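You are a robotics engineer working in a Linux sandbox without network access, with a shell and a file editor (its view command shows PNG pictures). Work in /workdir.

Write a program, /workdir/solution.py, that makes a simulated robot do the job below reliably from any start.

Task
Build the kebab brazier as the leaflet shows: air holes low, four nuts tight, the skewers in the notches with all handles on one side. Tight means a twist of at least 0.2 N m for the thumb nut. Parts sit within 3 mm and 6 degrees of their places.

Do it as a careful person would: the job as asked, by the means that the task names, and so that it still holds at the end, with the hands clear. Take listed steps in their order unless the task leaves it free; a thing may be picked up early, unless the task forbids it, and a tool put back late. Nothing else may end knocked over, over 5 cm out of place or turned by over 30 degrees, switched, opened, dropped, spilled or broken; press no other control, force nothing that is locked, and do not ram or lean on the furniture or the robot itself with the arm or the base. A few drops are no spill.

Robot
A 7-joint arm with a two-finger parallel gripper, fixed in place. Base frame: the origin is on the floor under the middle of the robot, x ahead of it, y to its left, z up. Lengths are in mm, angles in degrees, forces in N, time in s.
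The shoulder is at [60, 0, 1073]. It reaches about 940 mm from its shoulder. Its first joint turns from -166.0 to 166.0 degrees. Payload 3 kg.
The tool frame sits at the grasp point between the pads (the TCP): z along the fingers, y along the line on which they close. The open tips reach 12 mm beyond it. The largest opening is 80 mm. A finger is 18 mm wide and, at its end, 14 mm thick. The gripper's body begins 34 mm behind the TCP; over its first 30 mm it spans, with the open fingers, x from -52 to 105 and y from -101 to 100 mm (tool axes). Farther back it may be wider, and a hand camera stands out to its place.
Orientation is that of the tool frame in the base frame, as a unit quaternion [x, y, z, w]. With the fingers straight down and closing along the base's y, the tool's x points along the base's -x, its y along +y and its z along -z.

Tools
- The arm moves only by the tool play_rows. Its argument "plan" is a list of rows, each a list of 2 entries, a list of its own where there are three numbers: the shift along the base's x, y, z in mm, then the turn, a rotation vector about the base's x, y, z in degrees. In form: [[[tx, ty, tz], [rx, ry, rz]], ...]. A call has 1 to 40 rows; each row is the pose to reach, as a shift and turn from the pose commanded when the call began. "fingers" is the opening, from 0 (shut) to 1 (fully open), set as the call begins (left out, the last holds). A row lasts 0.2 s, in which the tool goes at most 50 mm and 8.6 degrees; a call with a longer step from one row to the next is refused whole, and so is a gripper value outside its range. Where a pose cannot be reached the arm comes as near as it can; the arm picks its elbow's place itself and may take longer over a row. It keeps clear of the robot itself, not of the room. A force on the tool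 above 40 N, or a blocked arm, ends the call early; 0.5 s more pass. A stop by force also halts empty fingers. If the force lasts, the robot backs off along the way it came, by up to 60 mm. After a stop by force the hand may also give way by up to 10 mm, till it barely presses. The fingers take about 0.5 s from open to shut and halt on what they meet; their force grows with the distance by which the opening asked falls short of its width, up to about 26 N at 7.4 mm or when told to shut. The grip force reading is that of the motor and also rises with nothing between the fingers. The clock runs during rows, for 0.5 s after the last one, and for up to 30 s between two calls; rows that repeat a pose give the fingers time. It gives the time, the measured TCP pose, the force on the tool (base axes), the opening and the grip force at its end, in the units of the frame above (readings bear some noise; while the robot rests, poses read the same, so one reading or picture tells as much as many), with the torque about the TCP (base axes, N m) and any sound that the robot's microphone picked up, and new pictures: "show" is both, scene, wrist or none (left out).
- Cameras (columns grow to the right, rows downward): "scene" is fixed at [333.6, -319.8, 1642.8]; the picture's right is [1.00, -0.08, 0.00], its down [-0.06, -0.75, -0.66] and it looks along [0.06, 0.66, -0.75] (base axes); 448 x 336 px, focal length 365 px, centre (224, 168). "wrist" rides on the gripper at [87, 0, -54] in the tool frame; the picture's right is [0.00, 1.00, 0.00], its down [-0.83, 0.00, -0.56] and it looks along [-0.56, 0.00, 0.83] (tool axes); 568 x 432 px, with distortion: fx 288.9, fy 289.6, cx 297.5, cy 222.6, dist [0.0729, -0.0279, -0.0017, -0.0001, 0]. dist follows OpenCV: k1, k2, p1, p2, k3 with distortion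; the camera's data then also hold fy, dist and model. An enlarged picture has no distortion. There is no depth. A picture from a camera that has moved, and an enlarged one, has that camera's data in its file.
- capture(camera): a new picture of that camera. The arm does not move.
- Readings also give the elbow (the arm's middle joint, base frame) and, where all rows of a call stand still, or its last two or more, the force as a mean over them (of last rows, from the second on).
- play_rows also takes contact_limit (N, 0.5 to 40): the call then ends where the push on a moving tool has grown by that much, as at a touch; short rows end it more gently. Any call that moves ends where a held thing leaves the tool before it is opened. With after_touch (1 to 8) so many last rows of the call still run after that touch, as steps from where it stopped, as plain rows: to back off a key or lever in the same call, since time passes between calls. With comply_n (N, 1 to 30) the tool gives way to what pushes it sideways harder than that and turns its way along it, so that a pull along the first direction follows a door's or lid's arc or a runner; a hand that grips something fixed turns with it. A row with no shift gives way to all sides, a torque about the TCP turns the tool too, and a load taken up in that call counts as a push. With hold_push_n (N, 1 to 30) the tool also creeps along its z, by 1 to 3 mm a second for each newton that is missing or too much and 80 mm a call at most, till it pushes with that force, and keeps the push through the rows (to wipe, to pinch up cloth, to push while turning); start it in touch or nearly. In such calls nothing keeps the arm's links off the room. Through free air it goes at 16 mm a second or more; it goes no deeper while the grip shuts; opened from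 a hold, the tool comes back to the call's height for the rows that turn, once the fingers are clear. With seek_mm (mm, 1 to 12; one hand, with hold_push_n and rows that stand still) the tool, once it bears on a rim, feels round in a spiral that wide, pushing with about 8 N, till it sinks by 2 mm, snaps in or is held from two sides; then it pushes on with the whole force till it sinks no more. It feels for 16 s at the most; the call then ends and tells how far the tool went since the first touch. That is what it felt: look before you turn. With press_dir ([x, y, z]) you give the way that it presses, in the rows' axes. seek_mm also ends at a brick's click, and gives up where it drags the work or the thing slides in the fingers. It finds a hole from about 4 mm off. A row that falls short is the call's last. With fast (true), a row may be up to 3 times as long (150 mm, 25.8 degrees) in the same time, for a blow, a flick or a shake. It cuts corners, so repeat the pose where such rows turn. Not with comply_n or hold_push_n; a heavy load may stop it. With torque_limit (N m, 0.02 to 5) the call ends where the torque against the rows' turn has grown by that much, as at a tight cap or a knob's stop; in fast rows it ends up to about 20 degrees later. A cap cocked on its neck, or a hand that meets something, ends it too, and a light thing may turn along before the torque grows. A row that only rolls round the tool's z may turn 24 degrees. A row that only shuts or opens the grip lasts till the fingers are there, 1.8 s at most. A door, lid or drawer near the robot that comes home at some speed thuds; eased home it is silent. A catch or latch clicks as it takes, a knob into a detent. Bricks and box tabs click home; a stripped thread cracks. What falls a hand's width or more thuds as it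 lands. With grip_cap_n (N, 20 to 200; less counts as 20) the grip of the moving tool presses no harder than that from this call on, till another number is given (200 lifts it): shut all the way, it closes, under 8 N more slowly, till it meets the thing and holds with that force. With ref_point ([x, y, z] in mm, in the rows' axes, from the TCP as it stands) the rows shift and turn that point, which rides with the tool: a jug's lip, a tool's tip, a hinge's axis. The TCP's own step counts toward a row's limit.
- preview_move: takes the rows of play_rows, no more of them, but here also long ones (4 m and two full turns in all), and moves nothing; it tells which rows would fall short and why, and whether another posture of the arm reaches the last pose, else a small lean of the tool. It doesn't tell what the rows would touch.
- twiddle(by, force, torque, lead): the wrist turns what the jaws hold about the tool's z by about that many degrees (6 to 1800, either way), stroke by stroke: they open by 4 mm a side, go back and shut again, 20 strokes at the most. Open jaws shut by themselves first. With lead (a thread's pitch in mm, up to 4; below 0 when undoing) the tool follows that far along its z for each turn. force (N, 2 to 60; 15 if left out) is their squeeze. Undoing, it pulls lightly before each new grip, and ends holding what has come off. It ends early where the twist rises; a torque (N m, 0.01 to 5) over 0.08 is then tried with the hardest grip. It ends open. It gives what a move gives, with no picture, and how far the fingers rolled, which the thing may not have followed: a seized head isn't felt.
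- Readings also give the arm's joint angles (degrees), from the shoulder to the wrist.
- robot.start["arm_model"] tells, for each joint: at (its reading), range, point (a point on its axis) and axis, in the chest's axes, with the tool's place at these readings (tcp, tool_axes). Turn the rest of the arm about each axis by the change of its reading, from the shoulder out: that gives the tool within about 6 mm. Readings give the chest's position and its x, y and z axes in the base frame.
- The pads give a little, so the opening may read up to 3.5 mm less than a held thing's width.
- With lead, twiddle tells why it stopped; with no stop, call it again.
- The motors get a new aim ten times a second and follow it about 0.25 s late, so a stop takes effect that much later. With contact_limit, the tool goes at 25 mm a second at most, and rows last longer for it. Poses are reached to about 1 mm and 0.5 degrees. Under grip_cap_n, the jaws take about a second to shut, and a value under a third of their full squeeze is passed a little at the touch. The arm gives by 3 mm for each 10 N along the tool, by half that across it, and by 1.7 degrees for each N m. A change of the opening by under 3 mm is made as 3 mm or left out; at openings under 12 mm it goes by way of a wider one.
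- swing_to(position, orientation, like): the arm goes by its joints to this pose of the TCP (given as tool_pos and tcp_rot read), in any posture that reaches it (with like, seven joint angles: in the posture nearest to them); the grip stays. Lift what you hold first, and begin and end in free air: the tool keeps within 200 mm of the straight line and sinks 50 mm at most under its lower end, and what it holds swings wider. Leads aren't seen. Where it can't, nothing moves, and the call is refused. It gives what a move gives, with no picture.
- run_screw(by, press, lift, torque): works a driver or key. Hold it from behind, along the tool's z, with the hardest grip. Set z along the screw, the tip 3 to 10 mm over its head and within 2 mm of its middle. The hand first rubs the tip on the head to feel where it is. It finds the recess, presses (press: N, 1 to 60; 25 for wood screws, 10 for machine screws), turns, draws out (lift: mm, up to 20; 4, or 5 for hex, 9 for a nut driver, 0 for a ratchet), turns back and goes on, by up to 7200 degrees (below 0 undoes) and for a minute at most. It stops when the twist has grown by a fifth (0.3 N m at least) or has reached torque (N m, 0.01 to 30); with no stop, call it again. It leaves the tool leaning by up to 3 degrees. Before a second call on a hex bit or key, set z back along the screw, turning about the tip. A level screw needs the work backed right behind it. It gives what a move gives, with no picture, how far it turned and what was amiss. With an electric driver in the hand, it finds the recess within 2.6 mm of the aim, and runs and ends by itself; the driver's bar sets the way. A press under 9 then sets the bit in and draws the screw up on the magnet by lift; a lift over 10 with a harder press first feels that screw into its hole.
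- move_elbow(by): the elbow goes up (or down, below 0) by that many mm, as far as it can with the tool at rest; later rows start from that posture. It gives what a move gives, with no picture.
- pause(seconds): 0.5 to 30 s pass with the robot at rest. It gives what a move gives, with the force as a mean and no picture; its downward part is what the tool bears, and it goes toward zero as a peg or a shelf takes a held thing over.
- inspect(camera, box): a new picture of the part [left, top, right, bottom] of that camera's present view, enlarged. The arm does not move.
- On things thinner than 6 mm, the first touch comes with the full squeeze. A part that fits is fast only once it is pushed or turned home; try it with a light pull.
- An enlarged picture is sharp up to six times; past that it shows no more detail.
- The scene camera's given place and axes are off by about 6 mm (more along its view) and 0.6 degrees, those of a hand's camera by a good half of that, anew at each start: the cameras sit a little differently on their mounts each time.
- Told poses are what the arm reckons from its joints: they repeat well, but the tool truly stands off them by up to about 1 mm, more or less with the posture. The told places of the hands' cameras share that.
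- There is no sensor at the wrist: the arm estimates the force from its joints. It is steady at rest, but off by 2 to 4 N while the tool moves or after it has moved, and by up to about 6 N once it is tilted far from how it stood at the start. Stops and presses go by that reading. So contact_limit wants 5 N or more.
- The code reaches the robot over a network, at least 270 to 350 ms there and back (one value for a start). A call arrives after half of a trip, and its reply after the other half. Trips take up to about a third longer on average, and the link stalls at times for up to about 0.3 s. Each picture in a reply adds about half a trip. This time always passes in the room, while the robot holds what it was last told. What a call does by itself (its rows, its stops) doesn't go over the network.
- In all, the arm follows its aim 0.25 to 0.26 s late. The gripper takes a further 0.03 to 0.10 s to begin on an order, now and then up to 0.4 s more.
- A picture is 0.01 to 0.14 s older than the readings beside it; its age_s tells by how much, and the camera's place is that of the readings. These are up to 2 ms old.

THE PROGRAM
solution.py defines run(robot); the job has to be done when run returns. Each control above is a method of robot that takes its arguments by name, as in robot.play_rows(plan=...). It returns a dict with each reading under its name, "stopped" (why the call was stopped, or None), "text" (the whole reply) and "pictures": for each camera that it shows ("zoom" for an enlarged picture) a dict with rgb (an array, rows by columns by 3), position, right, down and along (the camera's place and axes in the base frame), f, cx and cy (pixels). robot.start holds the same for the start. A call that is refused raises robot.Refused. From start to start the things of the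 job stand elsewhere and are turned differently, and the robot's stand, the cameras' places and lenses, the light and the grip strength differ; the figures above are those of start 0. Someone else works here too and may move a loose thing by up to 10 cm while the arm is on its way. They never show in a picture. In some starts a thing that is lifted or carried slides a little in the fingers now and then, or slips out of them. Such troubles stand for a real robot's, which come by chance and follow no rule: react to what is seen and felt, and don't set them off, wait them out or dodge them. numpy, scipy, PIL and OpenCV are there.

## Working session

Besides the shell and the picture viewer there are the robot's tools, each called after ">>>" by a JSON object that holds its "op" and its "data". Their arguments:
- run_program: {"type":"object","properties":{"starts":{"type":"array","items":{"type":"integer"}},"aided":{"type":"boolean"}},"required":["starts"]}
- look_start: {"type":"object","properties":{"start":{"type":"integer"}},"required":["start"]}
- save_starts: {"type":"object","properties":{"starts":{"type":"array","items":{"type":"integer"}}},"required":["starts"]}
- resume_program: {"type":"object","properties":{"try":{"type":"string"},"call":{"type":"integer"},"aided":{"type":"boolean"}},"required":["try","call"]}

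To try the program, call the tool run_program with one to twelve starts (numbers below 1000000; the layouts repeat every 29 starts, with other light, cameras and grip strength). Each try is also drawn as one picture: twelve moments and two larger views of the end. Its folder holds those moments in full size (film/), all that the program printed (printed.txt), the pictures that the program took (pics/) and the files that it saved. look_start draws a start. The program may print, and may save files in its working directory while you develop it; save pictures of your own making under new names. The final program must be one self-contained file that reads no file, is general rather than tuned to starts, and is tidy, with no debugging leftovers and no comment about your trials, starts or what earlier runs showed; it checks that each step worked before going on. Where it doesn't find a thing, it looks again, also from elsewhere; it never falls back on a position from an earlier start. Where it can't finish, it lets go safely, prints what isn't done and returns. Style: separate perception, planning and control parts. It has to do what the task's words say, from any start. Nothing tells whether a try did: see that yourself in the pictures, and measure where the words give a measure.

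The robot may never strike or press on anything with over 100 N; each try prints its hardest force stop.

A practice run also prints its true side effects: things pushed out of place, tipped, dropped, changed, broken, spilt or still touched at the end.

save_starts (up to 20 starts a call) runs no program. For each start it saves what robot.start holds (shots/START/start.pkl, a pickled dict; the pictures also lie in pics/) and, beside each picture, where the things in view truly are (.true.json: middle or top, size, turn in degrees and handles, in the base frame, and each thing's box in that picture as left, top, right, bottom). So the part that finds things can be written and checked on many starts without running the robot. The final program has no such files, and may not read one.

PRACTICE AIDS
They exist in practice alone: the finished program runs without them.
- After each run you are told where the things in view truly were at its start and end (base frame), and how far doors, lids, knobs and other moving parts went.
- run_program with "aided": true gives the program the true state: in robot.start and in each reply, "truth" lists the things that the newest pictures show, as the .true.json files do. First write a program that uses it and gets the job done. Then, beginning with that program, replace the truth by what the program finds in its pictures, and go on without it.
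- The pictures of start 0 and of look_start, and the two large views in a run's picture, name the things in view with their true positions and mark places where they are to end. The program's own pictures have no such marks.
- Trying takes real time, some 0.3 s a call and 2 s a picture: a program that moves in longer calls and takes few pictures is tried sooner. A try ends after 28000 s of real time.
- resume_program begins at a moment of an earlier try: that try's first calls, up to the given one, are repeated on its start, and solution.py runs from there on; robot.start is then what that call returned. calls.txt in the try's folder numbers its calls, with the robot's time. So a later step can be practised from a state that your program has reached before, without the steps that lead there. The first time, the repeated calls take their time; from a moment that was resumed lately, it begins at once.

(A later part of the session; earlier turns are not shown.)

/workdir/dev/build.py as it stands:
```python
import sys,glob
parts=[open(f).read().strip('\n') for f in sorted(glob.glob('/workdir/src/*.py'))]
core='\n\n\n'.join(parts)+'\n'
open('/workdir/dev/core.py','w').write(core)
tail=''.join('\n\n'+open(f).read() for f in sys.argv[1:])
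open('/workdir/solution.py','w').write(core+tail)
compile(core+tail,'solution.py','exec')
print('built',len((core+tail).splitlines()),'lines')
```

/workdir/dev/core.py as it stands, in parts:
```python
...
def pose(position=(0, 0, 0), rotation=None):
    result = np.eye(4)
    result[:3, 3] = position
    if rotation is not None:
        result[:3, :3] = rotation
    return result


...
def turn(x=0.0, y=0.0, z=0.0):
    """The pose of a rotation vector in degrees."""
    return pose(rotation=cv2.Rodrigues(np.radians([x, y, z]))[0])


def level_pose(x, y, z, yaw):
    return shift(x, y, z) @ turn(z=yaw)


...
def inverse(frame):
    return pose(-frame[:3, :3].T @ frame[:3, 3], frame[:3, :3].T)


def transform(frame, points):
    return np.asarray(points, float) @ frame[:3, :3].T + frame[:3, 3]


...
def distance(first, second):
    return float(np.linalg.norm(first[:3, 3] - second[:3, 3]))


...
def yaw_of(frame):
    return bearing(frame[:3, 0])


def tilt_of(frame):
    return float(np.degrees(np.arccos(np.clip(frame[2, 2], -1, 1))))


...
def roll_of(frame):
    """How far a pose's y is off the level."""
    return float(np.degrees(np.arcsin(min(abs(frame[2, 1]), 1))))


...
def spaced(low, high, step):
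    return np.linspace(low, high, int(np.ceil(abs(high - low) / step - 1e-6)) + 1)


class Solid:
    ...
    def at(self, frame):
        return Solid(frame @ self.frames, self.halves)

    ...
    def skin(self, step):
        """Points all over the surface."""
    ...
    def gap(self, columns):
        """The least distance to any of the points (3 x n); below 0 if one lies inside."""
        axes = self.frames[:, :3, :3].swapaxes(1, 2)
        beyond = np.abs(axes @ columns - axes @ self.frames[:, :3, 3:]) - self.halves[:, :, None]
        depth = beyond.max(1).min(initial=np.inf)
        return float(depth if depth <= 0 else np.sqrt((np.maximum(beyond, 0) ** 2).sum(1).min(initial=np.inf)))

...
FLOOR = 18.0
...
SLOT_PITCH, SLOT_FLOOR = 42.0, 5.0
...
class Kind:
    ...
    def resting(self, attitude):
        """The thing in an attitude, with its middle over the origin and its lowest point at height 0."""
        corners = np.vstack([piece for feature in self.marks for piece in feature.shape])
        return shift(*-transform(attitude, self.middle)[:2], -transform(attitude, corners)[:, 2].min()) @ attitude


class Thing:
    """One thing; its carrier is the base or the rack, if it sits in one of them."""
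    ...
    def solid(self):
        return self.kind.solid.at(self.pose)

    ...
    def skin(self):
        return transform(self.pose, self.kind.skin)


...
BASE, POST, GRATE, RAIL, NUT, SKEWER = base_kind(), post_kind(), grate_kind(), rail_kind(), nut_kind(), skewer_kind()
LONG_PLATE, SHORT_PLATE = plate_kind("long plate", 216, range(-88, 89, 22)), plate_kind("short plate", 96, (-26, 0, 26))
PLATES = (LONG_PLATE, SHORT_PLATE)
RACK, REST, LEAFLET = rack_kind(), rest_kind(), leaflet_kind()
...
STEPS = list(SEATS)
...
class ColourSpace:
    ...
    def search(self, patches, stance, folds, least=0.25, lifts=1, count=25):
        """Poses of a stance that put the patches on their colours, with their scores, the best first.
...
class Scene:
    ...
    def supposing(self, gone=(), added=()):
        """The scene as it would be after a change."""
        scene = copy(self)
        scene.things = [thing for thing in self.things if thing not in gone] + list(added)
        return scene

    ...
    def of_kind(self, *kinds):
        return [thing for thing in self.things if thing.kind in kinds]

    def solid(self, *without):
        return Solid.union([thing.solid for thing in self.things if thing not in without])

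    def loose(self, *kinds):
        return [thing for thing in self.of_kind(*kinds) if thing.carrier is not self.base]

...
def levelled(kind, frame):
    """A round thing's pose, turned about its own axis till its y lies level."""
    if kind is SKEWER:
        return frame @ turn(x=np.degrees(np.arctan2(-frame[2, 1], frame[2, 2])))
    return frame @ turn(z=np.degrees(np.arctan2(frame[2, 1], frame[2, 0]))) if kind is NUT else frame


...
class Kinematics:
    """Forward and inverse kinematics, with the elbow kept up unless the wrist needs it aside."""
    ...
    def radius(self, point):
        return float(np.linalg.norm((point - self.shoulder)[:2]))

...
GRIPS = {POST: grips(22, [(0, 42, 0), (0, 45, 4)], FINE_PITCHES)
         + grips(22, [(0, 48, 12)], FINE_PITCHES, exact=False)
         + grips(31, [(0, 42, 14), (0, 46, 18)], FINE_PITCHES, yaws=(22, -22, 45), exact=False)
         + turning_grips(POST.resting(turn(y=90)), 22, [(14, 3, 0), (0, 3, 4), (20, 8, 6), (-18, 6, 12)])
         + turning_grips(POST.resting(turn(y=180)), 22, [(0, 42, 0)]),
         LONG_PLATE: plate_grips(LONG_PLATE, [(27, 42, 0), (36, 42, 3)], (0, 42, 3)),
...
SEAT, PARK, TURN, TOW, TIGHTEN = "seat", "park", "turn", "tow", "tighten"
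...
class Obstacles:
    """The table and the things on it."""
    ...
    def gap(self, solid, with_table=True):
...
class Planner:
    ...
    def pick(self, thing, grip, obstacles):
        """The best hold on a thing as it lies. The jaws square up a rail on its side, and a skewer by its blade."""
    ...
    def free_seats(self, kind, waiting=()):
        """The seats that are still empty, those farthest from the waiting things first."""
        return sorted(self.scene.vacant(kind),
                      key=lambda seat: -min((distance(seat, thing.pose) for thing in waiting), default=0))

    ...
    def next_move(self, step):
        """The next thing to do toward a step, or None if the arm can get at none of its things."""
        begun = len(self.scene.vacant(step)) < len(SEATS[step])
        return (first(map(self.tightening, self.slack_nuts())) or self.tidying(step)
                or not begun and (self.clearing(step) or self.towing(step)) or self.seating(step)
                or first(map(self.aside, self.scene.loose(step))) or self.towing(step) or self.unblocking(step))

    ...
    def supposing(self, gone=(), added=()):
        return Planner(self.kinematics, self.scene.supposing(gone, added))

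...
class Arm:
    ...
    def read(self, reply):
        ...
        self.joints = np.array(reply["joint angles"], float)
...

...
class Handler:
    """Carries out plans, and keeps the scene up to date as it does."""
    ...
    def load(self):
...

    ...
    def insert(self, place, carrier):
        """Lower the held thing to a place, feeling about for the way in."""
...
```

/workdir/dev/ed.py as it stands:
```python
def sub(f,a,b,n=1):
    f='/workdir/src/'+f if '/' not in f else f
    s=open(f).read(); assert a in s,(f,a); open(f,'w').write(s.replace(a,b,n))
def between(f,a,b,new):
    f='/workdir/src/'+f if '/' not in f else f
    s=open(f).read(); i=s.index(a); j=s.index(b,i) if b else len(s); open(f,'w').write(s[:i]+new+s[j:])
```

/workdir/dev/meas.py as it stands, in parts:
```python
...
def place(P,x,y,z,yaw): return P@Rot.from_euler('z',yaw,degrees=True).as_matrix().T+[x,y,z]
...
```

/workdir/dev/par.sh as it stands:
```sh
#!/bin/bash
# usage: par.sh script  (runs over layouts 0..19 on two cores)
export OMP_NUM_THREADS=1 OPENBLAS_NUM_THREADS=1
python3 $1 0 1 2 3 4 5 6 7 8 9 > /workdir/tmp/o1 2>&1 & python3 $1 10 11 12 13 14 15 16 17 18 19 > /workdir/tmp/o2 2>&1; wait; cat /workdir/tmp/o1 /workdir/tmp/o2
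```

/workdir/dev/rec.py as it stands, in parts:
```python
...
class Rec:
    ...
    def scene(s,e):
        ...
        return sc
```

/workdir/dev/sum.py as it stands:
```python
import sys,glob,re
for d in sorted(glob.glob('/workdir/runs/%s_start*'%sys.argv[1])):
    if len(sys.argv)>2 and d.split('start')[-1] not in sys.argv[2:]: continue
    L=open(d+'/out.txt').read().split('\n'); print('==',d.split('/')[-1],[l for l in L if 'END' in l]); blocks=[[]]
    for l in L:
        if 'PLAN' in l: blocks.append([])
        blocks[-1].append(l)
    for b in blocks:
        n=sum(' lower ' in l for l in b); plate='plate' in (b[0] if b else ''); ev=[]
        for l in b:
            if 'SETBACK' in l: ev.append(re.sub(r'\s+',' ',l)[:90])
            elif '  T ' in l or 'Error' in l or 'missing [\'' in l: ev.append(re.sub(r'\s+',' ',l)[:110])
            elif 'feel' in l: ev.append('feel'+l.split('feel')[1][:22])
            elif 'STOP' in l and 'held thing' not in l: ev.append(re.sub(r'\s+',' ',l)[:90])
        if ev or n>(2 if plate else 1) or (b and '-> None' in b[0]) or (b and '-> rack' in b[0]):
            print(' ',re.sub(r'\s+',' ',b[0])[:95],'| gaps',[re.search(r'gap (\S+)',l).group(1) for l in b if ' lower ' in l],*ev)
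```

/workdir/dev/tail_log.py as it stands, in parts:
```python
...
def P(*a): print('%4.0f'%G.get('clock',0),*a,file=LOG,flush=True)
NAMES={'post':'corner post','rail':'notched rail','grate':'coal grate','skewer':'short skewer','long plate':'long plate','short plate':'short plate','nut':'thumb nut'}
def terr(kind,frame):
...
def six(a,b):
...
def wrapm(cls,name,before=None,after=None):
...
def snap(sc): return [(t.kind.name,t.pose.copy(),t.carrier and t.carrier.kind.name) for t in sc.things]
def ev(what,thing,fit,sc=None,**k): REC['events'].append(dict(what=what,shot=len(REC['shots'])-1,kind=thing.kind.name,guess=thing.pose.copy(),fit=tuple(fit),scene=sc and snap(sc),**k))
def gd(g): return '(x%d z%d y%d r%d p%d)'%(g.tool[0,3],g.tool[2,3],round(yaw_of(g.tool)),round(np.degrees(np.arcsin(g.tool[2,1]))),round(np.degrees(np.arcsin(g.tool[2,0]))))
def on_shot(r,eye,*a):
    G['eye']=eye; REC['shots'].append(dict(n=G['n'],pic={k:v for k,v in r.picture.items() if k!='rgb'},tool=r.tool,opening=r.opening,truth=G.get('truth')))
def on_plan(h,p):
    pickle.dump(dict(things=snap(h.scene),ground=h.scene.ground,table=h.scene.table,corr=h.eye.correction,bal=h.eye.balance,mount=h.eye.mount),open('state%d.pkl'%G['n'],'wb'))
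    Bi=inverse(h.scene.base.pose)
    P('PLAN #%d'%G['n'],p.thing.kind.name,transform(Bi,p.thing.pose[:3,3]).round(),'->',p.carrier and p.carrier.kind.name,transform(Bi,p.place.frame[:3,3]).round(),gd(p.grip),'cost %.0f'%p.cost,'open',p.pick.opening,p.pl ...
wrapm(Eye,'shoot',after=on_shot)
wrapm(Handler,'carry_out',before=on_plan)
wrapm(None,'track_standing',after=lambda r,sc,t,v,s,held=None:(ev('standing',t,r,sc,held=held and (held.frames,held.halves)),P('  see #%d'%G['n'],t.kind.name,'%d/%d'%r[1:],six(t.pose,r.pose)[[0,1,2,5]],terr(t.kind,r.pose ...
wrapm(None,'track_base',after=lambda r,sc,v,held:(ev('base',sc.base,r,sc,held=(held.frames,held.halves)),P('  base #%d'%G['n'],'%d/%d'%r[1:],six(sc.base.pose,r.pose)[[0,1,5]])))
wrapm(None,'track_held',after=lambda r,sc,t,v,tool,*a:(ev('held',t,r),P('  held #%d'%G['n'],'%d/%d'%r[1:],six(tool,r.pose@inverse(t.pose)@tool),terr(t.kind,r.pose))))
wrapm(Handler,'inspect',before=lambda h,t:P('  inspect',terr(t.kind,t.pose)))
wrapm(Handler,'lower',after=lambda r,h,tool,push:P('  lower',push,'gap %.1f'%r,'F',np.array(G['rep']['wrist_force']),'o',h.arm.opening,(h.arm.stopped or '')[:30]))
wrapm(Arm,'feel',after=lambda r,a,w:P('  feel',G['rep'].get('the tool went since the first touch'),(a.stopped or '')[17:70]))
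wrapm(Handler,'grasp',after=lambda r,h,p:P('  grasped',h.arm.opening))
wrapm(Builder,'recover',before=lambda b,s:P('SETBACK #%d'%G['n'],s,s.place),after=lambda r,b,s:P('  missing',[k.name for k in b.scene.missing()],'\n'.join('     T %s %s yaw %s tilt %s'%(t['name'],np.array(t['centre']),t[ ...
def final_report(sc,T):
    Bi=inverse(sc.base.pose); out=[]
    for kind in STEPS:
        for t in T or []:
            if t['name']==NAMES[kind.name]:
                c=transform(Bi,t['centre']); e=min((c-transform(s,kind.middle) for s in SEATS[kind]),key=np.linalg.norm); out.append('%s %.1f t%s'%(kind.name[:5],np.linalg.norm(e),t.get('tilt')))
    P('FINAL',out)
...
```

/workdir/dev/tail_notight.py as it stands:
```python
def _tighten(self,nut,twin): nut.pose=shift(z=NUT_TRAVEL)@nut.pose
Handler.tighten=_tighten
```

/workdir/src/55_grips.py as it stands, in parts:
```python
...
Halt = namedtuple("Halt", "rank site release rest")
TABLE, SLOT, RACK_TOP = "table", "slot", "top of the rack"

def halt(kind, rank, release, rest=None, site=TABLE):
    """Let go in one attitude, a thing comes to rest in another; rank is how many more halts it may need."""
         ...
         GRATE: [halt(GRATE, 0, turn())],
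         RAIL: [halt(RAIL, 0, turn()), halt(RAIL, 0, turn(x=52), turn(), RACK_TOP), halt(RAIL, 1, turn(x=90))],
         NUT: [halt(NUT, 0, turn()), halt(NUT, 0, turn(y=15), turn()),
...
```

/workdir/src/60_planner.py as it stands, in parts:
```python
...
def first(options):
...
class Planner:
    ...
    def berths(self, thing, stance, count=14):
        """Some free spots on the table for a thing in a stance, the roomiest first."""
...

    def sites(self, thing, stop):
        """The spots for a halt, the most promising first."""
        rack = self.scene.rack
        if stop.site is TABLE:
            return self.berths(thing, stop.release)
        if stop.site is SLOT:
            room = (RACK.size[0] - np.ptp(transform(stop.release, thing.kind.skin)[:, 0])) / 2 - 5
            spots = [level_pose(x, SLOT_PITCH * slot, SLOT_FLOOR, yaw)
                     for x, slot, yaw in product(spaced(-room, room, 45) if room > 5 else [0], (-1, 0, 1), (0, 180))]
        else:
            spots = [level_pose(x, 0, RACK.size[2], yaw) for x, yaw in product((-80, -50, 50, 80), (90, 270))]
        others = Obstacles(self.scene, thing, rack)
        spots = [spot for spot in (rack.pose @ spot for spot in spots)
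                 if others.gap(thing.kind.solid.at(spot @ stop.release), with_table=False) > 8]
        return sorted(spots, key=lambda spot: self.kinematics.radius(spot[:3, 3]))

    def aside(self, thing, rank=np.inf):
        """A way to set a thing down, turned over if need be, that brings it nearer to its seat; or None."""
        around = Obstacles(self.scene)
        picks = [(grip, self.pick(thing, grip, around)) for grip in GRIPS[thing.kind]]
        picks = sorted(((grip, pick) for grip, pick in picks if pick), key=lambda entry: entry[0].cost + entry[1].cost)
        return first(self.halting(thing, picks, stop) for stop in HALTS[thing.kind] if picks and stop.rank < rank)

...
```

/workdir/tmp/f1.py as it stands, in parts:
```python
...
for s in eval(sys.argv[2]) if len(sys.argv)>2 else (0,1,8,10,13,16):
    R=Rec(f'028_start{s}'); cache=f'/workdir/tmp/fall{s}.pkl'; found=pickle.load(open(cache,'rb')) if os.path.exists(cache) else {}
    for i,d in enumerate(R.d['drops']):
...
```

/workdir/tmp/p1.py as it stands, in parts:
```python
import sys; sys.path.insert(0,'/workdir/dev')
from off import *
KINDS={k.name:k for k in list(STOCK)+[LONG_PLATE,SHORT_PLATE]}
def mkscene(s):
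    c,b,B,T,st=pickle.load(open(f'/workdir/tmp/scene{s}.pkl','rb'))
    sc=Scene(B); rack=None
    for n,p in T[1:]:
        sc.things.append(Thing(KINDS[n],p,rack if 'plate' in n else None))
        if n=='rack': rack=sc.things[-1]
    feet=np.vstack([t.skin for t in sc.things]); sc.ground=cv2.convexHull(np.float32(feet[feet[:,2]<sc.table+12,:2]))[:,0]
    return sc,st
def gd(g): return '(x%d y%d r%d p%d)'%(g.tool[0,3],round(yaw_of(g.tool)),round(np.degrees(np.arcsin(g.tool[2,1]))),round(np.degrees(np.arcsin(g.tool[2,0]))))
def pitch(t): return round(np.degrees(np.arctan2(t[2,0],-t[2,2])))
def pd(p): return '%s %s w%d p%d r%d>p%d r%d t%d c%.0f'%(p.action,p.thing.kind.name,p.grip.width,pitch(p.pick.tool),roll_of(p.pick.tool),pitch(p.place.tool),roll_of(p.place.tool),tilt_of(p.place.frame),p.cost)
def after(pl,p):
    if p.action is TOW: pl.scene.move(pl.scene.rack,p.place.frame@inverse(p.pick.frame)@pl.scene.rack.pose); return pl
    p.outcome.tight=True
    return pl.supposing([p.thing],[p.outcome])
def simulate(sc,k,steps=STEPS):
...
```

```bash
cd /workdir; cat > tmp/p2.py <<'E'
import sys,os; sys.path.insert(0,'/workdir/tmp')
from p1 import *
CASES={'post':(POST,turn(y=90)),'nutf':(NUT,turn(y=180)),'nutl':(NUT,turn(y=73)),'long':(LONG_PLATE,turn(x=90)),'short':(SHORT_PLATE,turn(x=90)),'rail':(RAIL,turn(x=123.7))}
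for s in sys.argv[1:]:
  for name in os.environ['CASES'].split(','):
    kind,att=CASES[name]; sc,st=mkscene(s); k=Kinematics(st); rng=np.random.default_rng(int(s)); pl=Planner(k,sc)
    for e in STEPS[:STEPS.index(kind)]:
        pl=pl.supposing(pl.scene.loose(e),[Thing(e,x,sc.base) for x in pl.free_seats(e)])
    t=pl.scene.loose(kind)[0]; ob=Obstacles(pl.scene,t)
    for _ in range(2000):
        c=t.centre+(sc.base.centre-t.centre)*rng.uniform(0,1)+rng.normal(size=3)*70
        f=level_pose(*c[:2],sc.table,rng.uniform(0,360))@kind.resting(att)
        if ob.gap(kind.solid.at(f),False)>2 and np.all(sc.base.solid.gap(transform(f,kind.skin).T)>1) and cv2.pointPolygonTest(sc.ground,(float(c[0]),float(c[1])),False)>0: break
    t.pose,t.carrier,t.fallen=f,None,True; t0=time.time(); o=[]
    for i in range(8):
        p=pl.next_move(kind)
        if p is None: o.append('NONE'); break
        o.append(pd(p).replace(kind.name+' ','')+('' if p.thing is t else '*')); done=p.thing is t and p.action is SEAT
        if p.thing is t and p.action is not TOW: t=p.outcome
        pl=after(pl,p)
        if done: break
    print(s,name,'r%d'%k.radius(f[:3,3]),'%.0fs'%(time.time()-t0),' | '.join(o),flush=True)
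E
time CASES=post,nutf dev/par.sh tmp/p2.py
```

```text
0 post r664 4s turn w22 p0 r0>p0 r0 t90 c50 | park w22 p-10 r0>p80 r0 t0 c30 | seat w22 p13 r0>p13 r0 t0 c5* | seat w22 p13 r0>p13 r0 t0 c5* | seat w22 p13 r0>p13 r0 t0 c5* | seat w22 p13 r0>p13 r0 t0 c5
0 nutf r644 9s turn w26 p38 r0>p38 r0 t180 c87 | turn w26 p-26 r0>p46 r0 t108 c51 | park w26 p-28 r0>p45 r0 t0 c22 | seat w26 p0 r0>p0 r0 t0 c0* | seat w26 p0 r0>p0 r0 t0 c0* | seat w26 p0 r0>p0 r0 t0 c0
1 post r521 3s turn w22 p0 r0>p0 r0 t90 c50 | park w22 p-10 r0>p80 r0 t0 c28 | seat w22 p13 r0>p13 r0 t0 c5* | seat w22 p-13 r0>p-13 r0 t0 c5* | seat w22 p13 r0>p13 r0 t0 c5* | seat w22 p-13 r0>p-13 r0 t0 c5
1 nutf r604 2s turn w26 p45 r0>p-27 r0 t108 c42 | turn w26 p-18 r0>p40 r3 t14 c14 | seat w26 p0 r0>p0 r0 t0 c0
2 post r495 4s park w22 p-26 r0>p64 r0 t0 c26 | seat w22 p13 r0>p13 r0 t0 c5* | seat w22 p13 r0>p13 r0 t0 c5* | seat w22 p13 r0>p13 r0 t0 c5* | seat w22 p13 r0>p13 r0 t0 c5
2 nutf r702 5s seat w26 p0 r0>p0 r0 t0 c0* | seat w26 p0 r0>p0 r0 t0 c1* | seat w26 p0 r0>p0 r0 t0 c10* | NONE
3 post r448 3s park w22 p-26 r0>p64 r0 t0 c23 | seat w22 p-13 r0>p-13 r0 t0 c5* | seat w22 p-13 r0>p-13 r0 t0 c5* | seat w22 p13 r0>p13 r0 t0 c5* | seat w22 p13 r0>p13 r0 t0 c5
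3 nutf r422 5s turn w26 p-26 r0>p46 r0 t108 c57 | turn w26 p-9 r0>p49 r3 t14 c22 | seat w26 p0 r0>p0 r0 t0 c0
4 post r476 9s turn w22 p38 r0>p38 r0 t90 c66 | park w22 p-10 r0>p80 r0 t0 c33 | park skewer w16 p-21 r0>p-19 r0 t1 c22* | seat w22 p13 r0>p13 r0 t0 c5* | seat w22 p13 r0>p13 r0 t0 c5* | seat w22 p13 r0>p13 r0 t0 c5* | seat w22 p-13 r0>p-13 r0 t0 c5
4 nutf r714 9s turn w26 p-20 r0>p-20 r0 t179 c82 | turn w26 p-26 r0>p46 r0 t108 c47 | turn w26 p-9 r0>p49 r0 t14 c18 | seat w26 p0 r0>p0 r0 t0 c0
5 post r476 3s park w22 p-10 r0>p80 r0 t0 c39 | seat w22 p6 r0>p6 r0 t0 c5* | seat w22 p-13 r0>p-13 r0 t0 c5* | seat w22 p13 r0>p13 r0 t0 c5* | seat w22 p13 r0>p13 r0 t0 c5
5 nutf r501 3s turn w26 p45 r0>p-27 r0 t108 c55 | park w26 p-28 r0>p45 r0 t0 c18 | seat w26 p0 r0>p0 r0 t0 c1* | seat w26 p0 r0>p0 r0 t0 c0* | seat w26 p0 r0>p0 r0 t0 c1* | seat w26 p0 r0>p0 r0 t0 c0
6 post r473 6s turn w22 p0 r0>p0 r0 t90 c48 | park w22 p-20 r0>p70 r0 t0 c26 | seat w22 p13 r0>p13 r0 t0 c5* | seat w22 p-13 r0>p-13 r0 t0 c5* | seat w22 p6 r0>p6 r0 t0 c5* | seat w22 p13 r0>p13 r0 t0 c5
6 nutf r487 3s turn w26 p-26 r0>p46 r0 t108 c52 | turn w26 p-18 r0>p40 r3 t14 c21 | seat w26 p0 r0>p0 r0 t0 c0
7 post r698 2s seat w22 p13 r0>p13 r0 t0 c5* | seat w22 p-13 r0>p-13 r0 t0 c5* | seat w22 p-13 r0>p-13 r0 t0 c5* | NONE
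7 nutf r735 18s seat w26 p0 r0>p0 r0 t0 c0* | seat w26 p0 r0>p0 r0 t0 c0* | seat w26 p0 r0>p0 r0 t0 c0* | NONE
8 post r476 5s park w22 p-20 r0>p70 r0 t0 c23 | seat w22 p17 r0>p17 r0 t0 c6* | seat w22 p13 r0>p13 r0 t0 c5* | seat w22 p13 r0>p13 r0 t0 c5
8 nutf r820 10s seat w26 p0 r0>p0 r0 t0 c0* | seat w26 p0 r0>p0 r0 t0 c0* | park w26 p-13 r0>p-13 r0 t0 c3* | seat w26 p0 r0>p0 r0 t0 c0* | NONE
9 post r654 4s seat w22 p13 r0>p13 r0 t0 c5* | seat w22 p-13 r0>p-13 r0 t0 c5* | seat w22 p13 r0>p13 r0 t0 c5* | NONE
9 nutf r812 9s turn w26 p10 r0>p10 r0 t180 c68 | turn w26 p-26 r0>p46 r0 t108 c47 | turn w26 p-9 r0>p49 r0 t14 c18 | seat w26 p0 r0>p0 r0 t0 c0
10 post r546 3s park w22 p-26 r0>p64 r0 t0 c21 | seat w22 p-13 r0>p-13 r0 t0 c5* | seat w22 p13 r0>p13 r0 t0 c5* | seat w22 p13 r0>p13 r0 t0 c5
10 nutf r724 22s seat w26 p0 r0>p0 r0 t0 c0* | seat w26 p0 r0>p0 r0 t0 c0* | seat w26 p0 r0>p0 r0 t0 c0* | park skewer w16 p-6 r0>p-4 r0 t1 c9* | turn w26 p0 r0>p0 r0 t180 c77 | turn w26 p45 r0>p-27 r0 t108 c56 | park w26 p-28 r0>p45 r0 t0 c28 | seat w26 p0 r0>p0 r0 t0 c0
11 post r726 4s turn w22 p0 r0>p0 r0 t90 c48 | park w22 p-10 r0>p80 r0 t0 c29 | seat w22 p13 r0>p13 r0 t0 c5* | seat w22 p13 r0>p13 r0 t0 c6* | seat w22 p13 r0>p13 r0 t0 c5* | seat w22 p13 r0>p13 r0 t0 c5
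11 nutf r547 3s turn w26 p45 r0>p-27 r0 t108 c56 | park w26 p-28 r0>p45 r0 t0 c28 | seat w26 p0 r0>p0 r0 t0 c0* | seat w26 p0 r0>p0 r0 t0 c0* | seat w26 p0 r0>p0 r0 t0 c0
12 post r523 8s turn w22 p10 r0>p10 r0 t90 c47 | park w22 p45 r0>p-45 r0 t0 c27 | park skewer w16 p0 r0>p-2 r0 t1 c10* | seat w22 p-13 r0>p-13 r0 t0 c5* | seat w22 p-13 r0>p-13 r0 t0 c5* | seat w22 p13 r0>p13 r0 t0 c5
12 nutf r500 5s turn w26 p-26 r0>p46 r0 t108 c47 | park w26 p-28 r0>p45 r0 t0 c18 | seat w26 p0 r0>p0 r0 t0 c0* | seat w26 p0 r0>p0 r0 t0 c2* | seat w26 p0 r0>p0 r0 t0 c0
13 post r538 5s seat w22 p13 r0>p13 r0 t0 c5* | turn w22 p0 r0>p0 r0 t90 c46 | park w22 p-20 r0>p70 r0 t0 c26 | seat w22 p13 r0>p13 r0 t0 c5* | seat w22 p-13 r0>p-13 r0 t0 c5* | seat w22 p13 r0>p13 r0 t0 c5
13 nutf r590 3s turn w26 p-26 r0>p46 r0 t108 c47 | park w26 p-28 r0>p45 r0 t0 c18 | seat w26 p0 r0>p0 r0 t0 c0* | seat w26 p0 r0>p0 r0 t0 c0* | seat w26 p0 r0>p0 r0 t0 c0
14 post r587 2s park w22 p-10 r0>p80 r0 t0 c28 | seat w22 p13 r0>p13 r0 t0 c5* | seat w22 p-13 r0>p-13 r0 t0 c5* | seat w22 p13 r0>p13 r0 t0 c5* | seat w22 p13 r0>p13 r0 t0 c5
14 nutf r831 7s turn w26 p20 r0>p20 r0 t180 c79 | turn w26 p45 r0>p-27 r0 t108 c47 | park w26 p-28 r0>p45 r0 t0 c19 | seat w26 p0 r0>p0 r0 t0 c0
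15 post r787 1s seat w22 p17 r0>p17 r0 t0 c5* | seat w22 p21 r0>p21 r0 t0 c5* | seat w22 p13 r0>p13 r0 t0 c5* | NONE
15 nutf r809 3s seat w26 p0 r0>p0 r0 t0 c0* | seat w26 p0 r0>p0 r0 t0 c0* | seat w26 p0 r0>p0 r0 t0 c0* | NONE
16 post r497 2s turn w22 p10 r0>p10 r0 t90 c59 | park w22 p-10 r0>p80 r0 t0 c38 | seat w22 p13 r0>p13 r0 t0 c5* | seat w22 p13 r0>p13 r0 t0 c5* | seat w22 p-13 r0>p-13 r0 t0 c5* | seat w22 p13 r0>p13 r0 t0 c5
16 nutf r506 4s turn w26 p-26 r0>p46 r0 t108 c59 | turn w26 p28 r0>p-30 r3 t14 c28 | seat w26 p0 r0>p0 r0 t0 c0
17 post r482 3s seat w22 p-13 r0>p-13 r0 t0 c5* | park w22 p-20 r0>p70 r0 t0 c36 | seat w22 p13 r0>p13 r0 t0 c5* | seat w22 p13 r0>p13 r0 t0 c5* | seat w22 p13 r0>p13 r0 t0 c5
17 nutf r467 4s turn w26 p-26 r0>p46 r0 t108 c47 | park w26 p-28 r0>p45 r0 t0 c18 | seat w26 p0 r0>p0 r0 t0 c2* | seat w26 p0 r0>p0 r0 t0 c0
18 post r540 12s park w22 p-10 r0>p80 r0 t0 c28 | park skewer w16 p21 r0>p23 r0 t1 c20* | park skewer w16 p21 r0>p23 r0 t1 c21* | seat w22 p0 r0>p0 r0 t0 c5* | seat w22 p-17 r0>p-17 r0 t0 c6* | seat w22 p-13 r0>p-13 r0 t0 c5
18 nutf r565 5s turn w26 p-26 r0>p46 r0 t108 c47 | park w26 p-28 r0>p45 r0 t0 c18 | seat w26 p0 r0>p0 r0 t0 c0
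19 post r810 2s park nut w26 p0 r0>p0 r0 t0 c0* | seat w22 p13 r0>p13 r0 t0 c5* | seat w22 p-13 r0>p-13 r0 t0 c5* | seat w22 p13 r0>p13 r0 t0 c5* | NONE
19 nutf r783 9s turn w26 p10 r0>p10 r0 t180 c84 | turn w26 p-26 r0>p46 r0 t108 c51 | turn w26 p-9 r0>p49 r0 t14 c22 | seat w26 p0 r0>p0 r0 t0 c0
real	1m55.827s
user	3m41.430s
sys	0m0.204s
```

```bash
cd /workdir; python3 - <<'E'
s=open('tmp/p2.py').read()
s=s.replace("o.append('NONE'); break","""o.append('NONE at %s yaw %.0f picks %d near %s'%(transform(inverse(sc.base.pose),t.centre).round(),yaw_of(inverse(sc.base.pose)@t.pose),sum(bool(pl.pick(t,g,Obstacles(pl.scene))) for g in GRIPS[kind]),[(x.kind.name,round(x.solid.gap(t.skin.T))) for x in pl.scene.things if x is not t and x.solid.gap(t.skin.T)<50 and x.carrier is None])); break""")
s=s.replace("o.append(pd(p).replace(kind.name+' ','')+('' if p.thing is t else '*'));","o.append(pd(p).replace(kind.name+' ','') if p.thing is t or p.action is TOW else '*');")
open('tmp/p2.py','w').write(s)
E
(CASES=post python3 tmp/p2.py 7 9 15 19 & CASES=nutf python3 tmp/p2.py 2 7 8 15; wait); time CASES=long,short,rail dev/par.sh tmp/p2.py | sed 's/w22 //g;s/ r0//g'
```

```text
7 post r698 2s * | * | * | NONE at [-353.   -6.   11.] yaw 141 picks 0 near [('grate', 3), ('rack', 8)]
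2 nutf r702 6s * | * | * | NONE at [-22. 105.  13.] yaw -21 picks 0 near [('base', 19)]
9 post r654 4s * | * | * | NONE at [-168.  -19.   11.] yaw -48 picks 0 near [('base', 8), ('grate', 38)]
15 post r787 1s * | * | * | NONE at [ 78. 113.  11.] yaw 52 picks 0 near [('base', 11)]
19 post r810 2s * | * | * | * | NONE at [116. 136.  11.] yaw 157 picks 0 near [('base', 44), ('leaflet', 47)]
7 nutf r735 18s * | * | * | NONE at [-60.  88.  13.] yaw 33 picks 0 near [('base', 1)]
8 nutf r820 10s * | * | * | * | NONE at [-67. 125.  13.] yaw 158 picks 0 near [('base', 38), ('leaflet', 32)]
15 nutf r809 4s * | * | * | NONE at [ 46. 112.  13.] yaw -128 picks 0 near [('base', 25)]
0 long r657 0s turn w60 p-10>p80 t90 c42 | seat w3 p84>p-6 t0 c12
0 short r669 0s * | NONE at [-314.   13.    1.] yaw 174 picks 0 near [('grate', 2), ('rack', 10)]
0 rail r507 0s turn w6 p-10>p-10 r37 t52 c27 | seat w6 p0>p0 t0 c2
1 long r805 1s * | NONE at [-40. 129.   1.] yaw 15 picks 0 near [('base', 4), ('leaflet', 12)]
1 short r619 0s * | NONE at [-30.  -0.   1.] yaw 154 picks 0 near [('base', 6)]
1 rail r485 1s * | * | turn w6 p0>p0 r37 t52 c24 | seat w6 p0>p0 t0 c2
2 long r615 1s * | NONE at [ 10. -15.   1.] yaw -1 picks 0 near [('base', 6)]
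2 short r569 1s * | NONE at [-17.  -5.   1.] yaw -146 picks 0 near [('base', 6)]
2 rail r536 0s turn w6 p-10>p-10 r37 t52 c28 | seat w6 p0>p0 t0 c2
3 long r616 0s * | NONE at [ 9. -1.  1.] yaw -170 picks 0 near [('base', 6), ('skewer', 43)]
3 short r634 0s * | NONE at [18. 15.  1.] yaw 150 picks 0 near [('base', 3)]
3 rail r522 48s * | NONE at [-200. -160.    7.] yaw 120 picks 12 near []
4 long r785 4s * | NONE at [-199.  190.    1.] yaw 126 picks 0 near [('base', 28), ('rack', 20), ('leaflet', 11)]
4 short r591 4s * | NONE at [68.  3.  1.] yaw 123 picks 0 near [('base', 6)]
4 rail r414 13s * | NONE at [ -81. -176.    7.] yaw 141 picks 9 near [('base', 43), ('nut', 6)]
5 long r802 2s * | NONE at [-56. 175.   1.] yaw -1 picks 0 near [('leaflet', 28)]
5 short r578 2s * | NONE at [-194.  -19.    1.] yaw -142 picks 0 near [('base', 7), ('grate', 9), ('rack', 14)]
5 rail r535 0s turn w6 p-20>p-20 r38 t52 c37 | seat w6 p0>p0 t0 c2
6 long r634 3s * | NONE at [1. 9. 1.] yaw 172 picks 0 near [('base', 6)]
6 short r853 3s turn w60 p20>p20 t90 c120 | turn w60 p45>p-45 t90 c72 | turn w3 p58>p-32 t0 c19 | seat w3 p0>p0 t0 c1
6 rail r422 0s turn w6 p10>p10 r38 t52 c29 | seat w6 p0>p0 t0 c2
7 long r683 2s * | NONE at [-6.  8.  1.] yaw 2 picks 0 near [('base', 6)]
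7 short r654 1s * | NONE at [-58.   5.   1.] yaw -84 picks 0 near [('base', 6)]
7 rail r504 65s * | NONE at [-143. -159.    7.] yaw 117 picks 12 near [('base', 42), ('rack', 44), ('nut', 29), ('nut', 47)]
8 long r750 3s * | * | NONE at [11. 21.  1.] yaw -7 picks 0 near [('base', 3), ('skewer', 44)]
8 short r556 2s * | NONE at [  19. -115.    1.] yaw -180 picks 0 near [('base', 14), ('nut', 40)]
8 rail r623 0s turn w6 p20>p20 r37 t52 c36 | seat w6 p6>p6 t0 c3
9 long r771 0s turn w60 p38>p-52 t90 c51 | seat w3 p84>p-6 t0 c9
9 short r663 1s * | NONE at [50. -1.  1.] yaw 77 picks 0 near [('base', 6)]
9 rail r486 0s turn w6 p0>p0 r38 t52 c27 | seat w6 p0>p0 t0 c2
10 long r735 1s * | NONE at [-169.   83.    1.] yaw -87 picks 0 near [('base', 4), ('grate', 30), ('rack', 7), ('leaflet', 11)]
10 short r727 2s * | * | turn w60 p-10>p80 t90 c53 | turn w3 p45>p-45 t0 c15 | seat w3 p0>p0 t0 c1
10 rail r513 34s * | NONE at [-138. -145.    7.] yaw -36 picks 2 near [('nut', 45)]
11 long r605 4s tow short plate w3 p0>p0 t0 c33 | * | NONE at [ -7. -11.   1.] yaw 167 picks 0 near [('base', 4), ('nut', 49)]
11 short r633 2s * | NONE at [60. 13.  1.] yaw 158 picks 0 near [('base', 6)]
11 rail r487 0s turn w6 p10>p10 r37 t52 c31 | seat w6 p-6>p-6 t0 c3
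12 long r819 5s * | NONE at [-196.  130.    1.] yaw 171 picks 0 near [('base', 12), ('rack', 2), ('leaflet', 41)]
12 short r680 3s * | * | NONE at [-47. -11.   1.] yaw -99 picks 0 near [('base', 4)]
12 rail r646 60s * | NONE at [-216.  -77.    7.] yaw 171 picks 12 near [('base', 10), ('nut', 8)]
13 long r511 1s turn w60 p-20>p70 t90 c46 | seat w3 p84>p-6 t0 c15
13 short r713 1s * | NONE at [-62.  -3.   1.] yaw -49 picks 0 near [('base', 6), ('rack', 36)]
13 rail r558 8s * | NONE at [-141. -161.    7.] yaw 25 picks 10 near [('base', 23)]
14 long r913 1s * | NONE at [-324.  172.    1.] yaw -29 picks 0 near [('rack', 10)]
14 short r697 1s * | NONE at [38.  3.  1.] yaw 62 picks 0 near [('base', 6)]
14 rail r511 0s turn w6 p0>p0 r37 t52 c25 | seat w6 p0>p0 t0 c2
15 long r871 1s tow short plate w3 p0>p0 t0 c45 | * | NONE at [ 35. 145.   1.] yaw -14 picks 0 near [('base', 19), ('skewer rest', 32), ('leaflet', 24), ('skewer', 36)]
15 short r856 0s * | NONE at [ -3. 141.   1.] yaw 52 picks 0 near [('base', 14), ('leaflet', 30)]
15 rail r486 0s turn w6 p-20>p-20 r37 t52 c33 | seat w6 p13>p13 t0 c4
16 long r766 1s * | NONE at [-95. 136.   1.] yaw -3 picks 0 near [('base', 29), ('rack', 13), ('leaflet', 13)]
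16 short r580 0s * | NONE at [-22.  12.   1.] yaw 160 picks 0 near [('base', 6)]
16 rail r611 0s turn w6 p10>p10 r37 t52 c26 | seat w6 p0>p0 t0 c2
17 long r812 2s * | NONE at [  4. 135.   1.] yaw -0 picks 0 near [('base', 34), ('leaflet', 28)]
17 short r625 2s * | NONE at [-9. -6.  1.] yaw 122 picks 0 near [('base', 5), ('nut', 40)]
17 rail r501 2s * | * | NONE at [  23. -154.    7.] yaw -5 picks 0 near [('nut', 27), ('nut', 10), ('skewer', 43)]
18 long r686 14s tow w3 p-13 r4>p-13 r4 t4 c32 | * | NONE at [12. 21.  1.] yaw 178 picks 0 near [('base', 6), ('skewer rest', 45)]
18 short r568 7s * | * | turn w60 p0>p0 t90 c103 | turn w60 p-20>p70 t90 c61 | turn w3 p58>p-32 t0 c12 | seat w3 p0>p0 t0 c1
18 rail r631 51s * | NONE at [-184.  -91.    7.] yaw 89 picks 6 near [('base', 43), ('rack', 12)]
19 long r629 1s * | NONE at [-194.  -13.    1.] yaw -103 picks 0 near [('base', 13), ('grate', 2), ('rail', 24), ('rack', 3), ('nut', 25)]
19 short r692 1s * | NONE at [-54.  16.   1.] yaw 15 picks 0 near [('base', 6)]
19 rail r482 17s * | * | NONE at [-130. -171.    7.] yaw 15 picks 6 near [('nut', 47)]
real	3m46.290s
user	6m1.577s
sys	0m22.113s
```

```bash
cd /workdir; python3 - <<'E'
import sys; sys.path.insert(0,'/workdir/dev')
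from ed import *
sub('55_grips.py','TABLE, SLOT, RACK_TOP = "table", "slot", "top of the rack"','TABLE, SLOT, WALLS = "table", "slot of the rack", "top of the walls"')
sub('55_grips.py','halt(RAIL, 0, turn(x=52), turn(), RACK_TOP)','halt(RAIL, 0, turn(x=50), turn(), WALLS)')
between('60_planner.py','    def sites(self','    def aside','''    def sites(self, thing, stop):
        """The spots for a halt, the most promising first."""
        if stop.site is TABLE:
            return self.berths(thing, stop.release)
        if stop.site is WALLS:
            bearers = [self.scene.base] + [each for each in self.scene.of_kind(*PLATES) if each.carrier is self.scene.base]
            spots = [level_pose(0, y, FLOOR + 60, yaw) for y, yaw in product((0, 12, -12), (0, 180)) if len(bearers) > 4]
        else:
            room = (RACK.size[0] - np.ptp(transform(stop.release, thing.kind.skin)[:, 0])) / 2 - 5
            bearers = [self.scene.rack]
            spots = [level_pose(x, SLOT_PITCH * slot, SLOT_FLOOR, yaw)
                     for x, slot, yaw in product(spaced(-room, room, 45) if room > 5 else [0], (-1, 0, 1), (0, 180))]
        others = Obstacles(self.scene, thing, *bearers)
        spots = [spot for spot in (bearers[0].pose @ spot for spot in spots)
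                 if others.gap(thing.kind.solid.at(spot @ stop.release), with_table=False) > 6]
        return sorted(spots, key=lambda spot: self.kinematics.radius(spot[:3, 3]))

''')
E
python3 dev/build.py
cat > tmp/p3.py <<'E'
import sys,os; sys.path.insert(0,'/workdir/tmp')
from p1 import *
from rec import Rec
for s in sys.argv[1:]:
    R=Rec(f'028_start{s}'); found=pickle.load(open(f'/workdir/tmp/fall{s}.pkl','rb')); k=Kinematics(R.d['start'])
    for i,(name,f) in sorted(found.items()):
        kind=KINDS[name]
        if name not in os.environ['KINDS'].split(','): continue
        sc,st=mkscene(s); pl=Planner(k,sc); f=levelled(kind,f); d=R.d['drops'][i]
        left=[p for n,p,c in d['scene'] if n==name]
        t=max(sc.loose(kind),key=lambda t:min([distance(t.pose,p) for p in left],default=0))
        t.pose,t.carrier,t.fallen=f,None,True
        for e in STEPS[:STEPS.index(kind)]:
            pl=pl.supposing(pl.scene.loose(e),[Thing(e,x,sc.base) for x in pl.free_seats(e)])
        t0=time.time(); o=[]; where='%s yaw %.0f tilt %.0f'%(transform(inverse(sc.base.pose),t.centre).round(),yaw_of(inverse(sc.base.pose)@t.pose),tilt_of(t.pose))
        for _ in range(8):
            p=pl.next_move(kind)
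            if p is None: o.append('NONE picks %d near %s'%(sum(bool(pl.pick(t,g,Obstacles(pl.scene))) for g in GRIPS[kind]),[(x.kind.name,round(x.solid.gap(t.skin.T))) for x in pl.scene.things if x is not t and x.solid.gap(t.skin.T)<25])); break
            o.append(pd(p).replace(kind.name+' ','') if p.thing is t or p.action is TOW else '*'); done=p.thing is t and p.action is SEAT
            if p.thing is t and p.action is not TOW: t=p.outcome
            pl=after(pl,p)
            if done: break
        print(s,i,name,where,'%.0fs'%(time.time()-t0),' | '.join(o),flush=True)
E
export KINDS="long plate,short plate"; (python3 tmp/p3.py 0 1 8 > tmp/o1 & python3 tmp/p3.py 10 13 16 > tmp/o2; wait; cat tmp/o1 tmp/o2) | sed 's/ r0//g'
```

```text
built 2302 lines
0 0 long plate [-225.  113.   20.] yaw 3 tilt 89 0s turn w60 p10>p90 t90 c65 | seat w3 p84>p-6 t0 c12
0 1 short plate [-61. -66.  -6.] yaw 0 tilt 173 0s * | NONE picks 0 near [('base', -4), ('post', 2), ('long plate', 11)]
0 4 short plate [-404.   71.   14.] yaw -4 tilt 168 1s * | NONE picks 10 near [('rack', -4)]
0 5 long plate [-107.  131.   14.] yaw 172 tilt 97 1s * | NONE picks 0 near [('base', 16), ('rack', 18)]
1 0 long plate [-159.   63.   13.] yaw 47 tilt 66 1s * | NONE picks 0 near [('base', -2), ('grate', 11), ('rack', 0), ('short plate', 3), ('post', 13)]
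1 1 short plate [-36.  88.  21.] yaw 115 tilt 99 0s * | NONE picks 0 near [('base', 2), ('long plate', -1)]
1 4 long plate [-314.  108.   22.] yaw -171 tilt 91 4s * | * | * | * | * | * | * | *
8 0 long plate [-214.   37.   43.] yaw 179 tilt 32 2s * | * | NONE picks 0 near [('base', 1), ('rack', -1), ('short plate', 17), ('short plate', 11), ('post', -5)]
8 1 short plate [-35.  35.  24.] yaw 140 tilt 86 2s * | NONE picks 0 near [('base', 1), ('nut', 19), ('post', 13), ('long plate', -1)]
8 4 short plate [-317.  -24.   21.] yaw 179 tilt 107 3s * | * | turn w60 p-28 r17>p64 t90 c60 | turn w3 p45>p-45 t0 c32 | seat w3 p-6 r2>p-6 t0 c6
8 5 long plate [-64. -27.  25.] yaw -6 tilt 93 0s turn w60 p40 r3>p-52 t90 c55 | seat w3 p84>p-6 t0 c19
10 0 long plate [-59.  14.  27.] yaw 25 tilt 90 2s turn w60 p-26>p-26 t90 c84 | turn w60 p-10>p80 t90 c49 | seat w3 p84>p-6 t0 c16
10 1 short plate [10.  0. 28.] yaw -68 tilt 91 0s * | NONE picks 0 near [('base', 1), ('long plate', -1), ('long plate', -1)]
10 4 short plate [-155.  145.    2.] yaw -92 tilt 87 3s turn w60 p-11 r3>p-10 t90 c109 | turn w60 p-26>p64 t90 c65 | turn w3 p45>p-45 t0 c28 | seat w3 p0>p0 t0 c1
10 5 long plate [-278.   85.   21.] yaw 177 tilt 88 4s * | * | * | * | * | * | * | *
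13 0 long plate [-81. -21.  26.] yaw 1 tilt 90 0s turn w60 p-28>p64 t90 c40 | seat w3 p84>p-6 t0 c15
13 1 short plate [-26.  60.  27.] yaw 160 tilt 84 1s * | NONE picks 0 near [('base', 2), ('post', 23), ('long plate', -1)]
16 0 long plate [-260.  106.   21.] yaw -166 tilt 91 5s * | * | * | * | * | * | * | *
16 1 short plate [-118.  111.   15.] yaw 22 tilt 90 1s * | NONE picks 0 near [('base', 2), ('post', 9), ('long plate', 24)]
16 4 short plate [-321.    0.   22.] yaw -11 tilt 92 1s * | * | turn w60 p43 r2>p-45 t90 c51 | turn w3 p45>p-45 t0 c14 | seat w3 p0>p0 t0 c1
16 5 long plate [-279.  162.   16.] yaw -174 tilt 119 1s * | NONE picks 0 near [('rack', 1), ('leaflet', -2)]
```

```bash
cd /workdir; python3 - <<'E'
import sys; sys.path.insert(0,'/workdir/dev')
from ed import *
f='/workdir/dev/tail_log.py'
between(f,'def gd(g)','def on_shot','''def pitch(t): return round(np.degrees(np.arctan2(t[2,0],-t[2,2])))
def pd(p): return 'w%d x%d p%d r%d>p%d r%d t%d'%(p.grip.width,p.grip.tool[0,3],pitch(p.pick.tool),roll_of(p.pick.tool),pitch(p.place.tool),roll_of(p.place.tool),tilt_of(p.place.frame))
def state(sc,eye):
    T=sc.things+sc.lost
    return dict(things=snap(sc),lost=[(t.kind.name,t.pose,None) for t in sc.lost],extra=[dict(fallen=t.fallen,tight=t.tight,home=t.home) for t in T],ground=sc.ground,table=sc.table,corr=eye.correction,bal=eye.balance,mount=eye.mount)
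''')
between(f,'def on_plan','wrapm(Eye','''def on_plan(h,p):
    pickle.dump(state(h.scene,h.eye),open('state%d.pkl'%G['n'],'wb'))
    Bi=inverse(h.scene.base.pose); G['Bi']=Bi
    P('PLAN #%d'%G['n'],p.action,p.thing.kind.name,transform(Bi,p.thing.pose[:3,3]).round(),'->',transform(Bi,p.place.frame[:3,3]).round(),pd(p),'cost %.0f'%p.cost,'open',p.pick.opening,p.place.opening)
def on_look(b,t):
    st=state(b.scene,b.eye); st['suspect']=(t.kind.name,t.pose,t.fallen,b.scene.things.index(t) if t in b.scene.things else None); pickle.dump(st,open('state%d.pkl'%G['n'],'wb'))
def on_review(sc,views,t):
    REC.setdefault('reviews',[]).append(dict(shots=[s['n'] for s in REC['shots'][-len(views):]],scene=snap(sc),lost=[(x.kind.name,x.pose) for x in sc.lost],suspect=(t.kind.name,t.pose.copy(),sc.things.index(t) if t in sc.things else None),ground=sc.ground)); G['quiet']=True; P('REVIEW #%d'%G['n'],t.kind.name)
def on_settle(r,sc,t,frame,views):
    G['truth']=[x for s in REC['shots'][-len(views):] for x in s['truth'] or []]
    P('  FOUND',t.kind.name,transform(inverse(sc.base.pose),t.centre).round(),'tilt %.0f'%tilt_of(t.pose),t.carrier and t.carrier.kind.name,terr(t.kind,t.pose))
''')
between(f,"wrapm(None,'track_standing'","wrapm(None,'track_held'",'''wrapm(None,'track_standing',after=lambda r,sc,t,v,s,held=None:(ev('standing',t,r,sc,held=held and (held.frames,held.halves)),P('  chk' if G.get('quiet') else '  see #%d'%G['n'],t.kind.name,'%d/%d'%r[1:],six(t.pose,r.pose)[[0,1,2,5]],terr(t.kind,r.pose))))
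wrapm(None,'track_carrier',after=lambda r,sc,c,v,held:(ev('base',c,r,sc,held=(held.frames,held.halves)),P('  '+c.kind.name,'#%d'%G['n'],'%d/%d'%r[1:],six(c.pose,r.pose)[[0,1,5]])))
wrapm(None,'review',before=on_review,after=lambda r,sc,v,t:(G.update(quiet=False),sc.lost and P('  LOST',[x.kind.name for x in sc.lost],[(x['centre'],x.get('tilt')) for s in REC['shots'][-len(v):][:1] for x in s['truth'] or [] if x['name']==NAMES[sc.lost[0].kind.name]])))
wrapm(None,'settle',after=on_settle)
wrapm(None,'seek_fallen',after=lambda r,sc,k,*a:P('  seek',k.name,'%d/%d'%r[1:]))
wrapm(Builder,'look_into',before=on_look)
''')
between(f,"wrapm(Builder,'recover'","def final_report",'''wrapm(Builder,'note',before=lambda b,s:P('SETBACK #%d'%G['n'],s,[transform(inverse(b.scene.base.pose),t.centre).round() for t in s.suspects[:2]]))
''')
open('/workdir/dev/tail_notight.py','w').write('''def _tighten(self,plan): plan.thing.tight=True
Handler.tighten=_tighten
''')
open('/workdir/dev/sum.py','w').write('''import sys,glob,re
for d in sorted(glob.glob('/workdir/runs/%s_start*'%sys.argv[1])):
    if len(sys.argv)>2 and d.split('start')[-1] not in sys.argv[2:]: continue
    L=open(d+'/out.txt').read().split('\\n'); print('==',d.split('/')[-1],[l for l in L if 'END' in l],open(d+'/printed.txt').read().strip()[:200] if glob.glob(d+'/printed.txt') else ''); blocks=[[]]
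    for l in L:
        if 'PLAN' in l: blocks.append([])
        blocks[-1].append(l)
    for b in blocks:
        n=sum(' lower ' in l for l in b); plate='plate' in (b[0] if b else ''); ev=[]; c=lambda l:re.sub(r'\\s+',' ',l).replace('array(','').replace('. ',' ').replace('[ ','[').replace('.]',']').replace(' r0','')
        for l in b:
            if 'SETBACK' in l or 'FOUND' in l or 'LOST' in l or 'Error' in l: ev.append('\\n     '+c(l[5:])[:130])
            elif 'feel' in l: ev.append('feel')
            elif 'STOP' in l and 'held thing' not in l: ev.append(c(l)[:70])
        if [e for e in ev if e!='feel'] or n>(2 if plate else 1) or (b and re.search(' (turn|tow) ',b[0])):
            print(' ',c(b[0]).split(' open')[0].replace('PLAN ',''),'|',*[re.search(r'gap (\\S+)',l).group(1) for l in b if ' lower ' in l],*ev)
''')
E
python3 dev/build.py dev/tail_log.py dev/tail_notight.py; python3 -c "import sys; sys.path.insert(0,'/workdir'); import os; os.chdir('/tmp'); import solution"
```

```text
built 2391 lines
```

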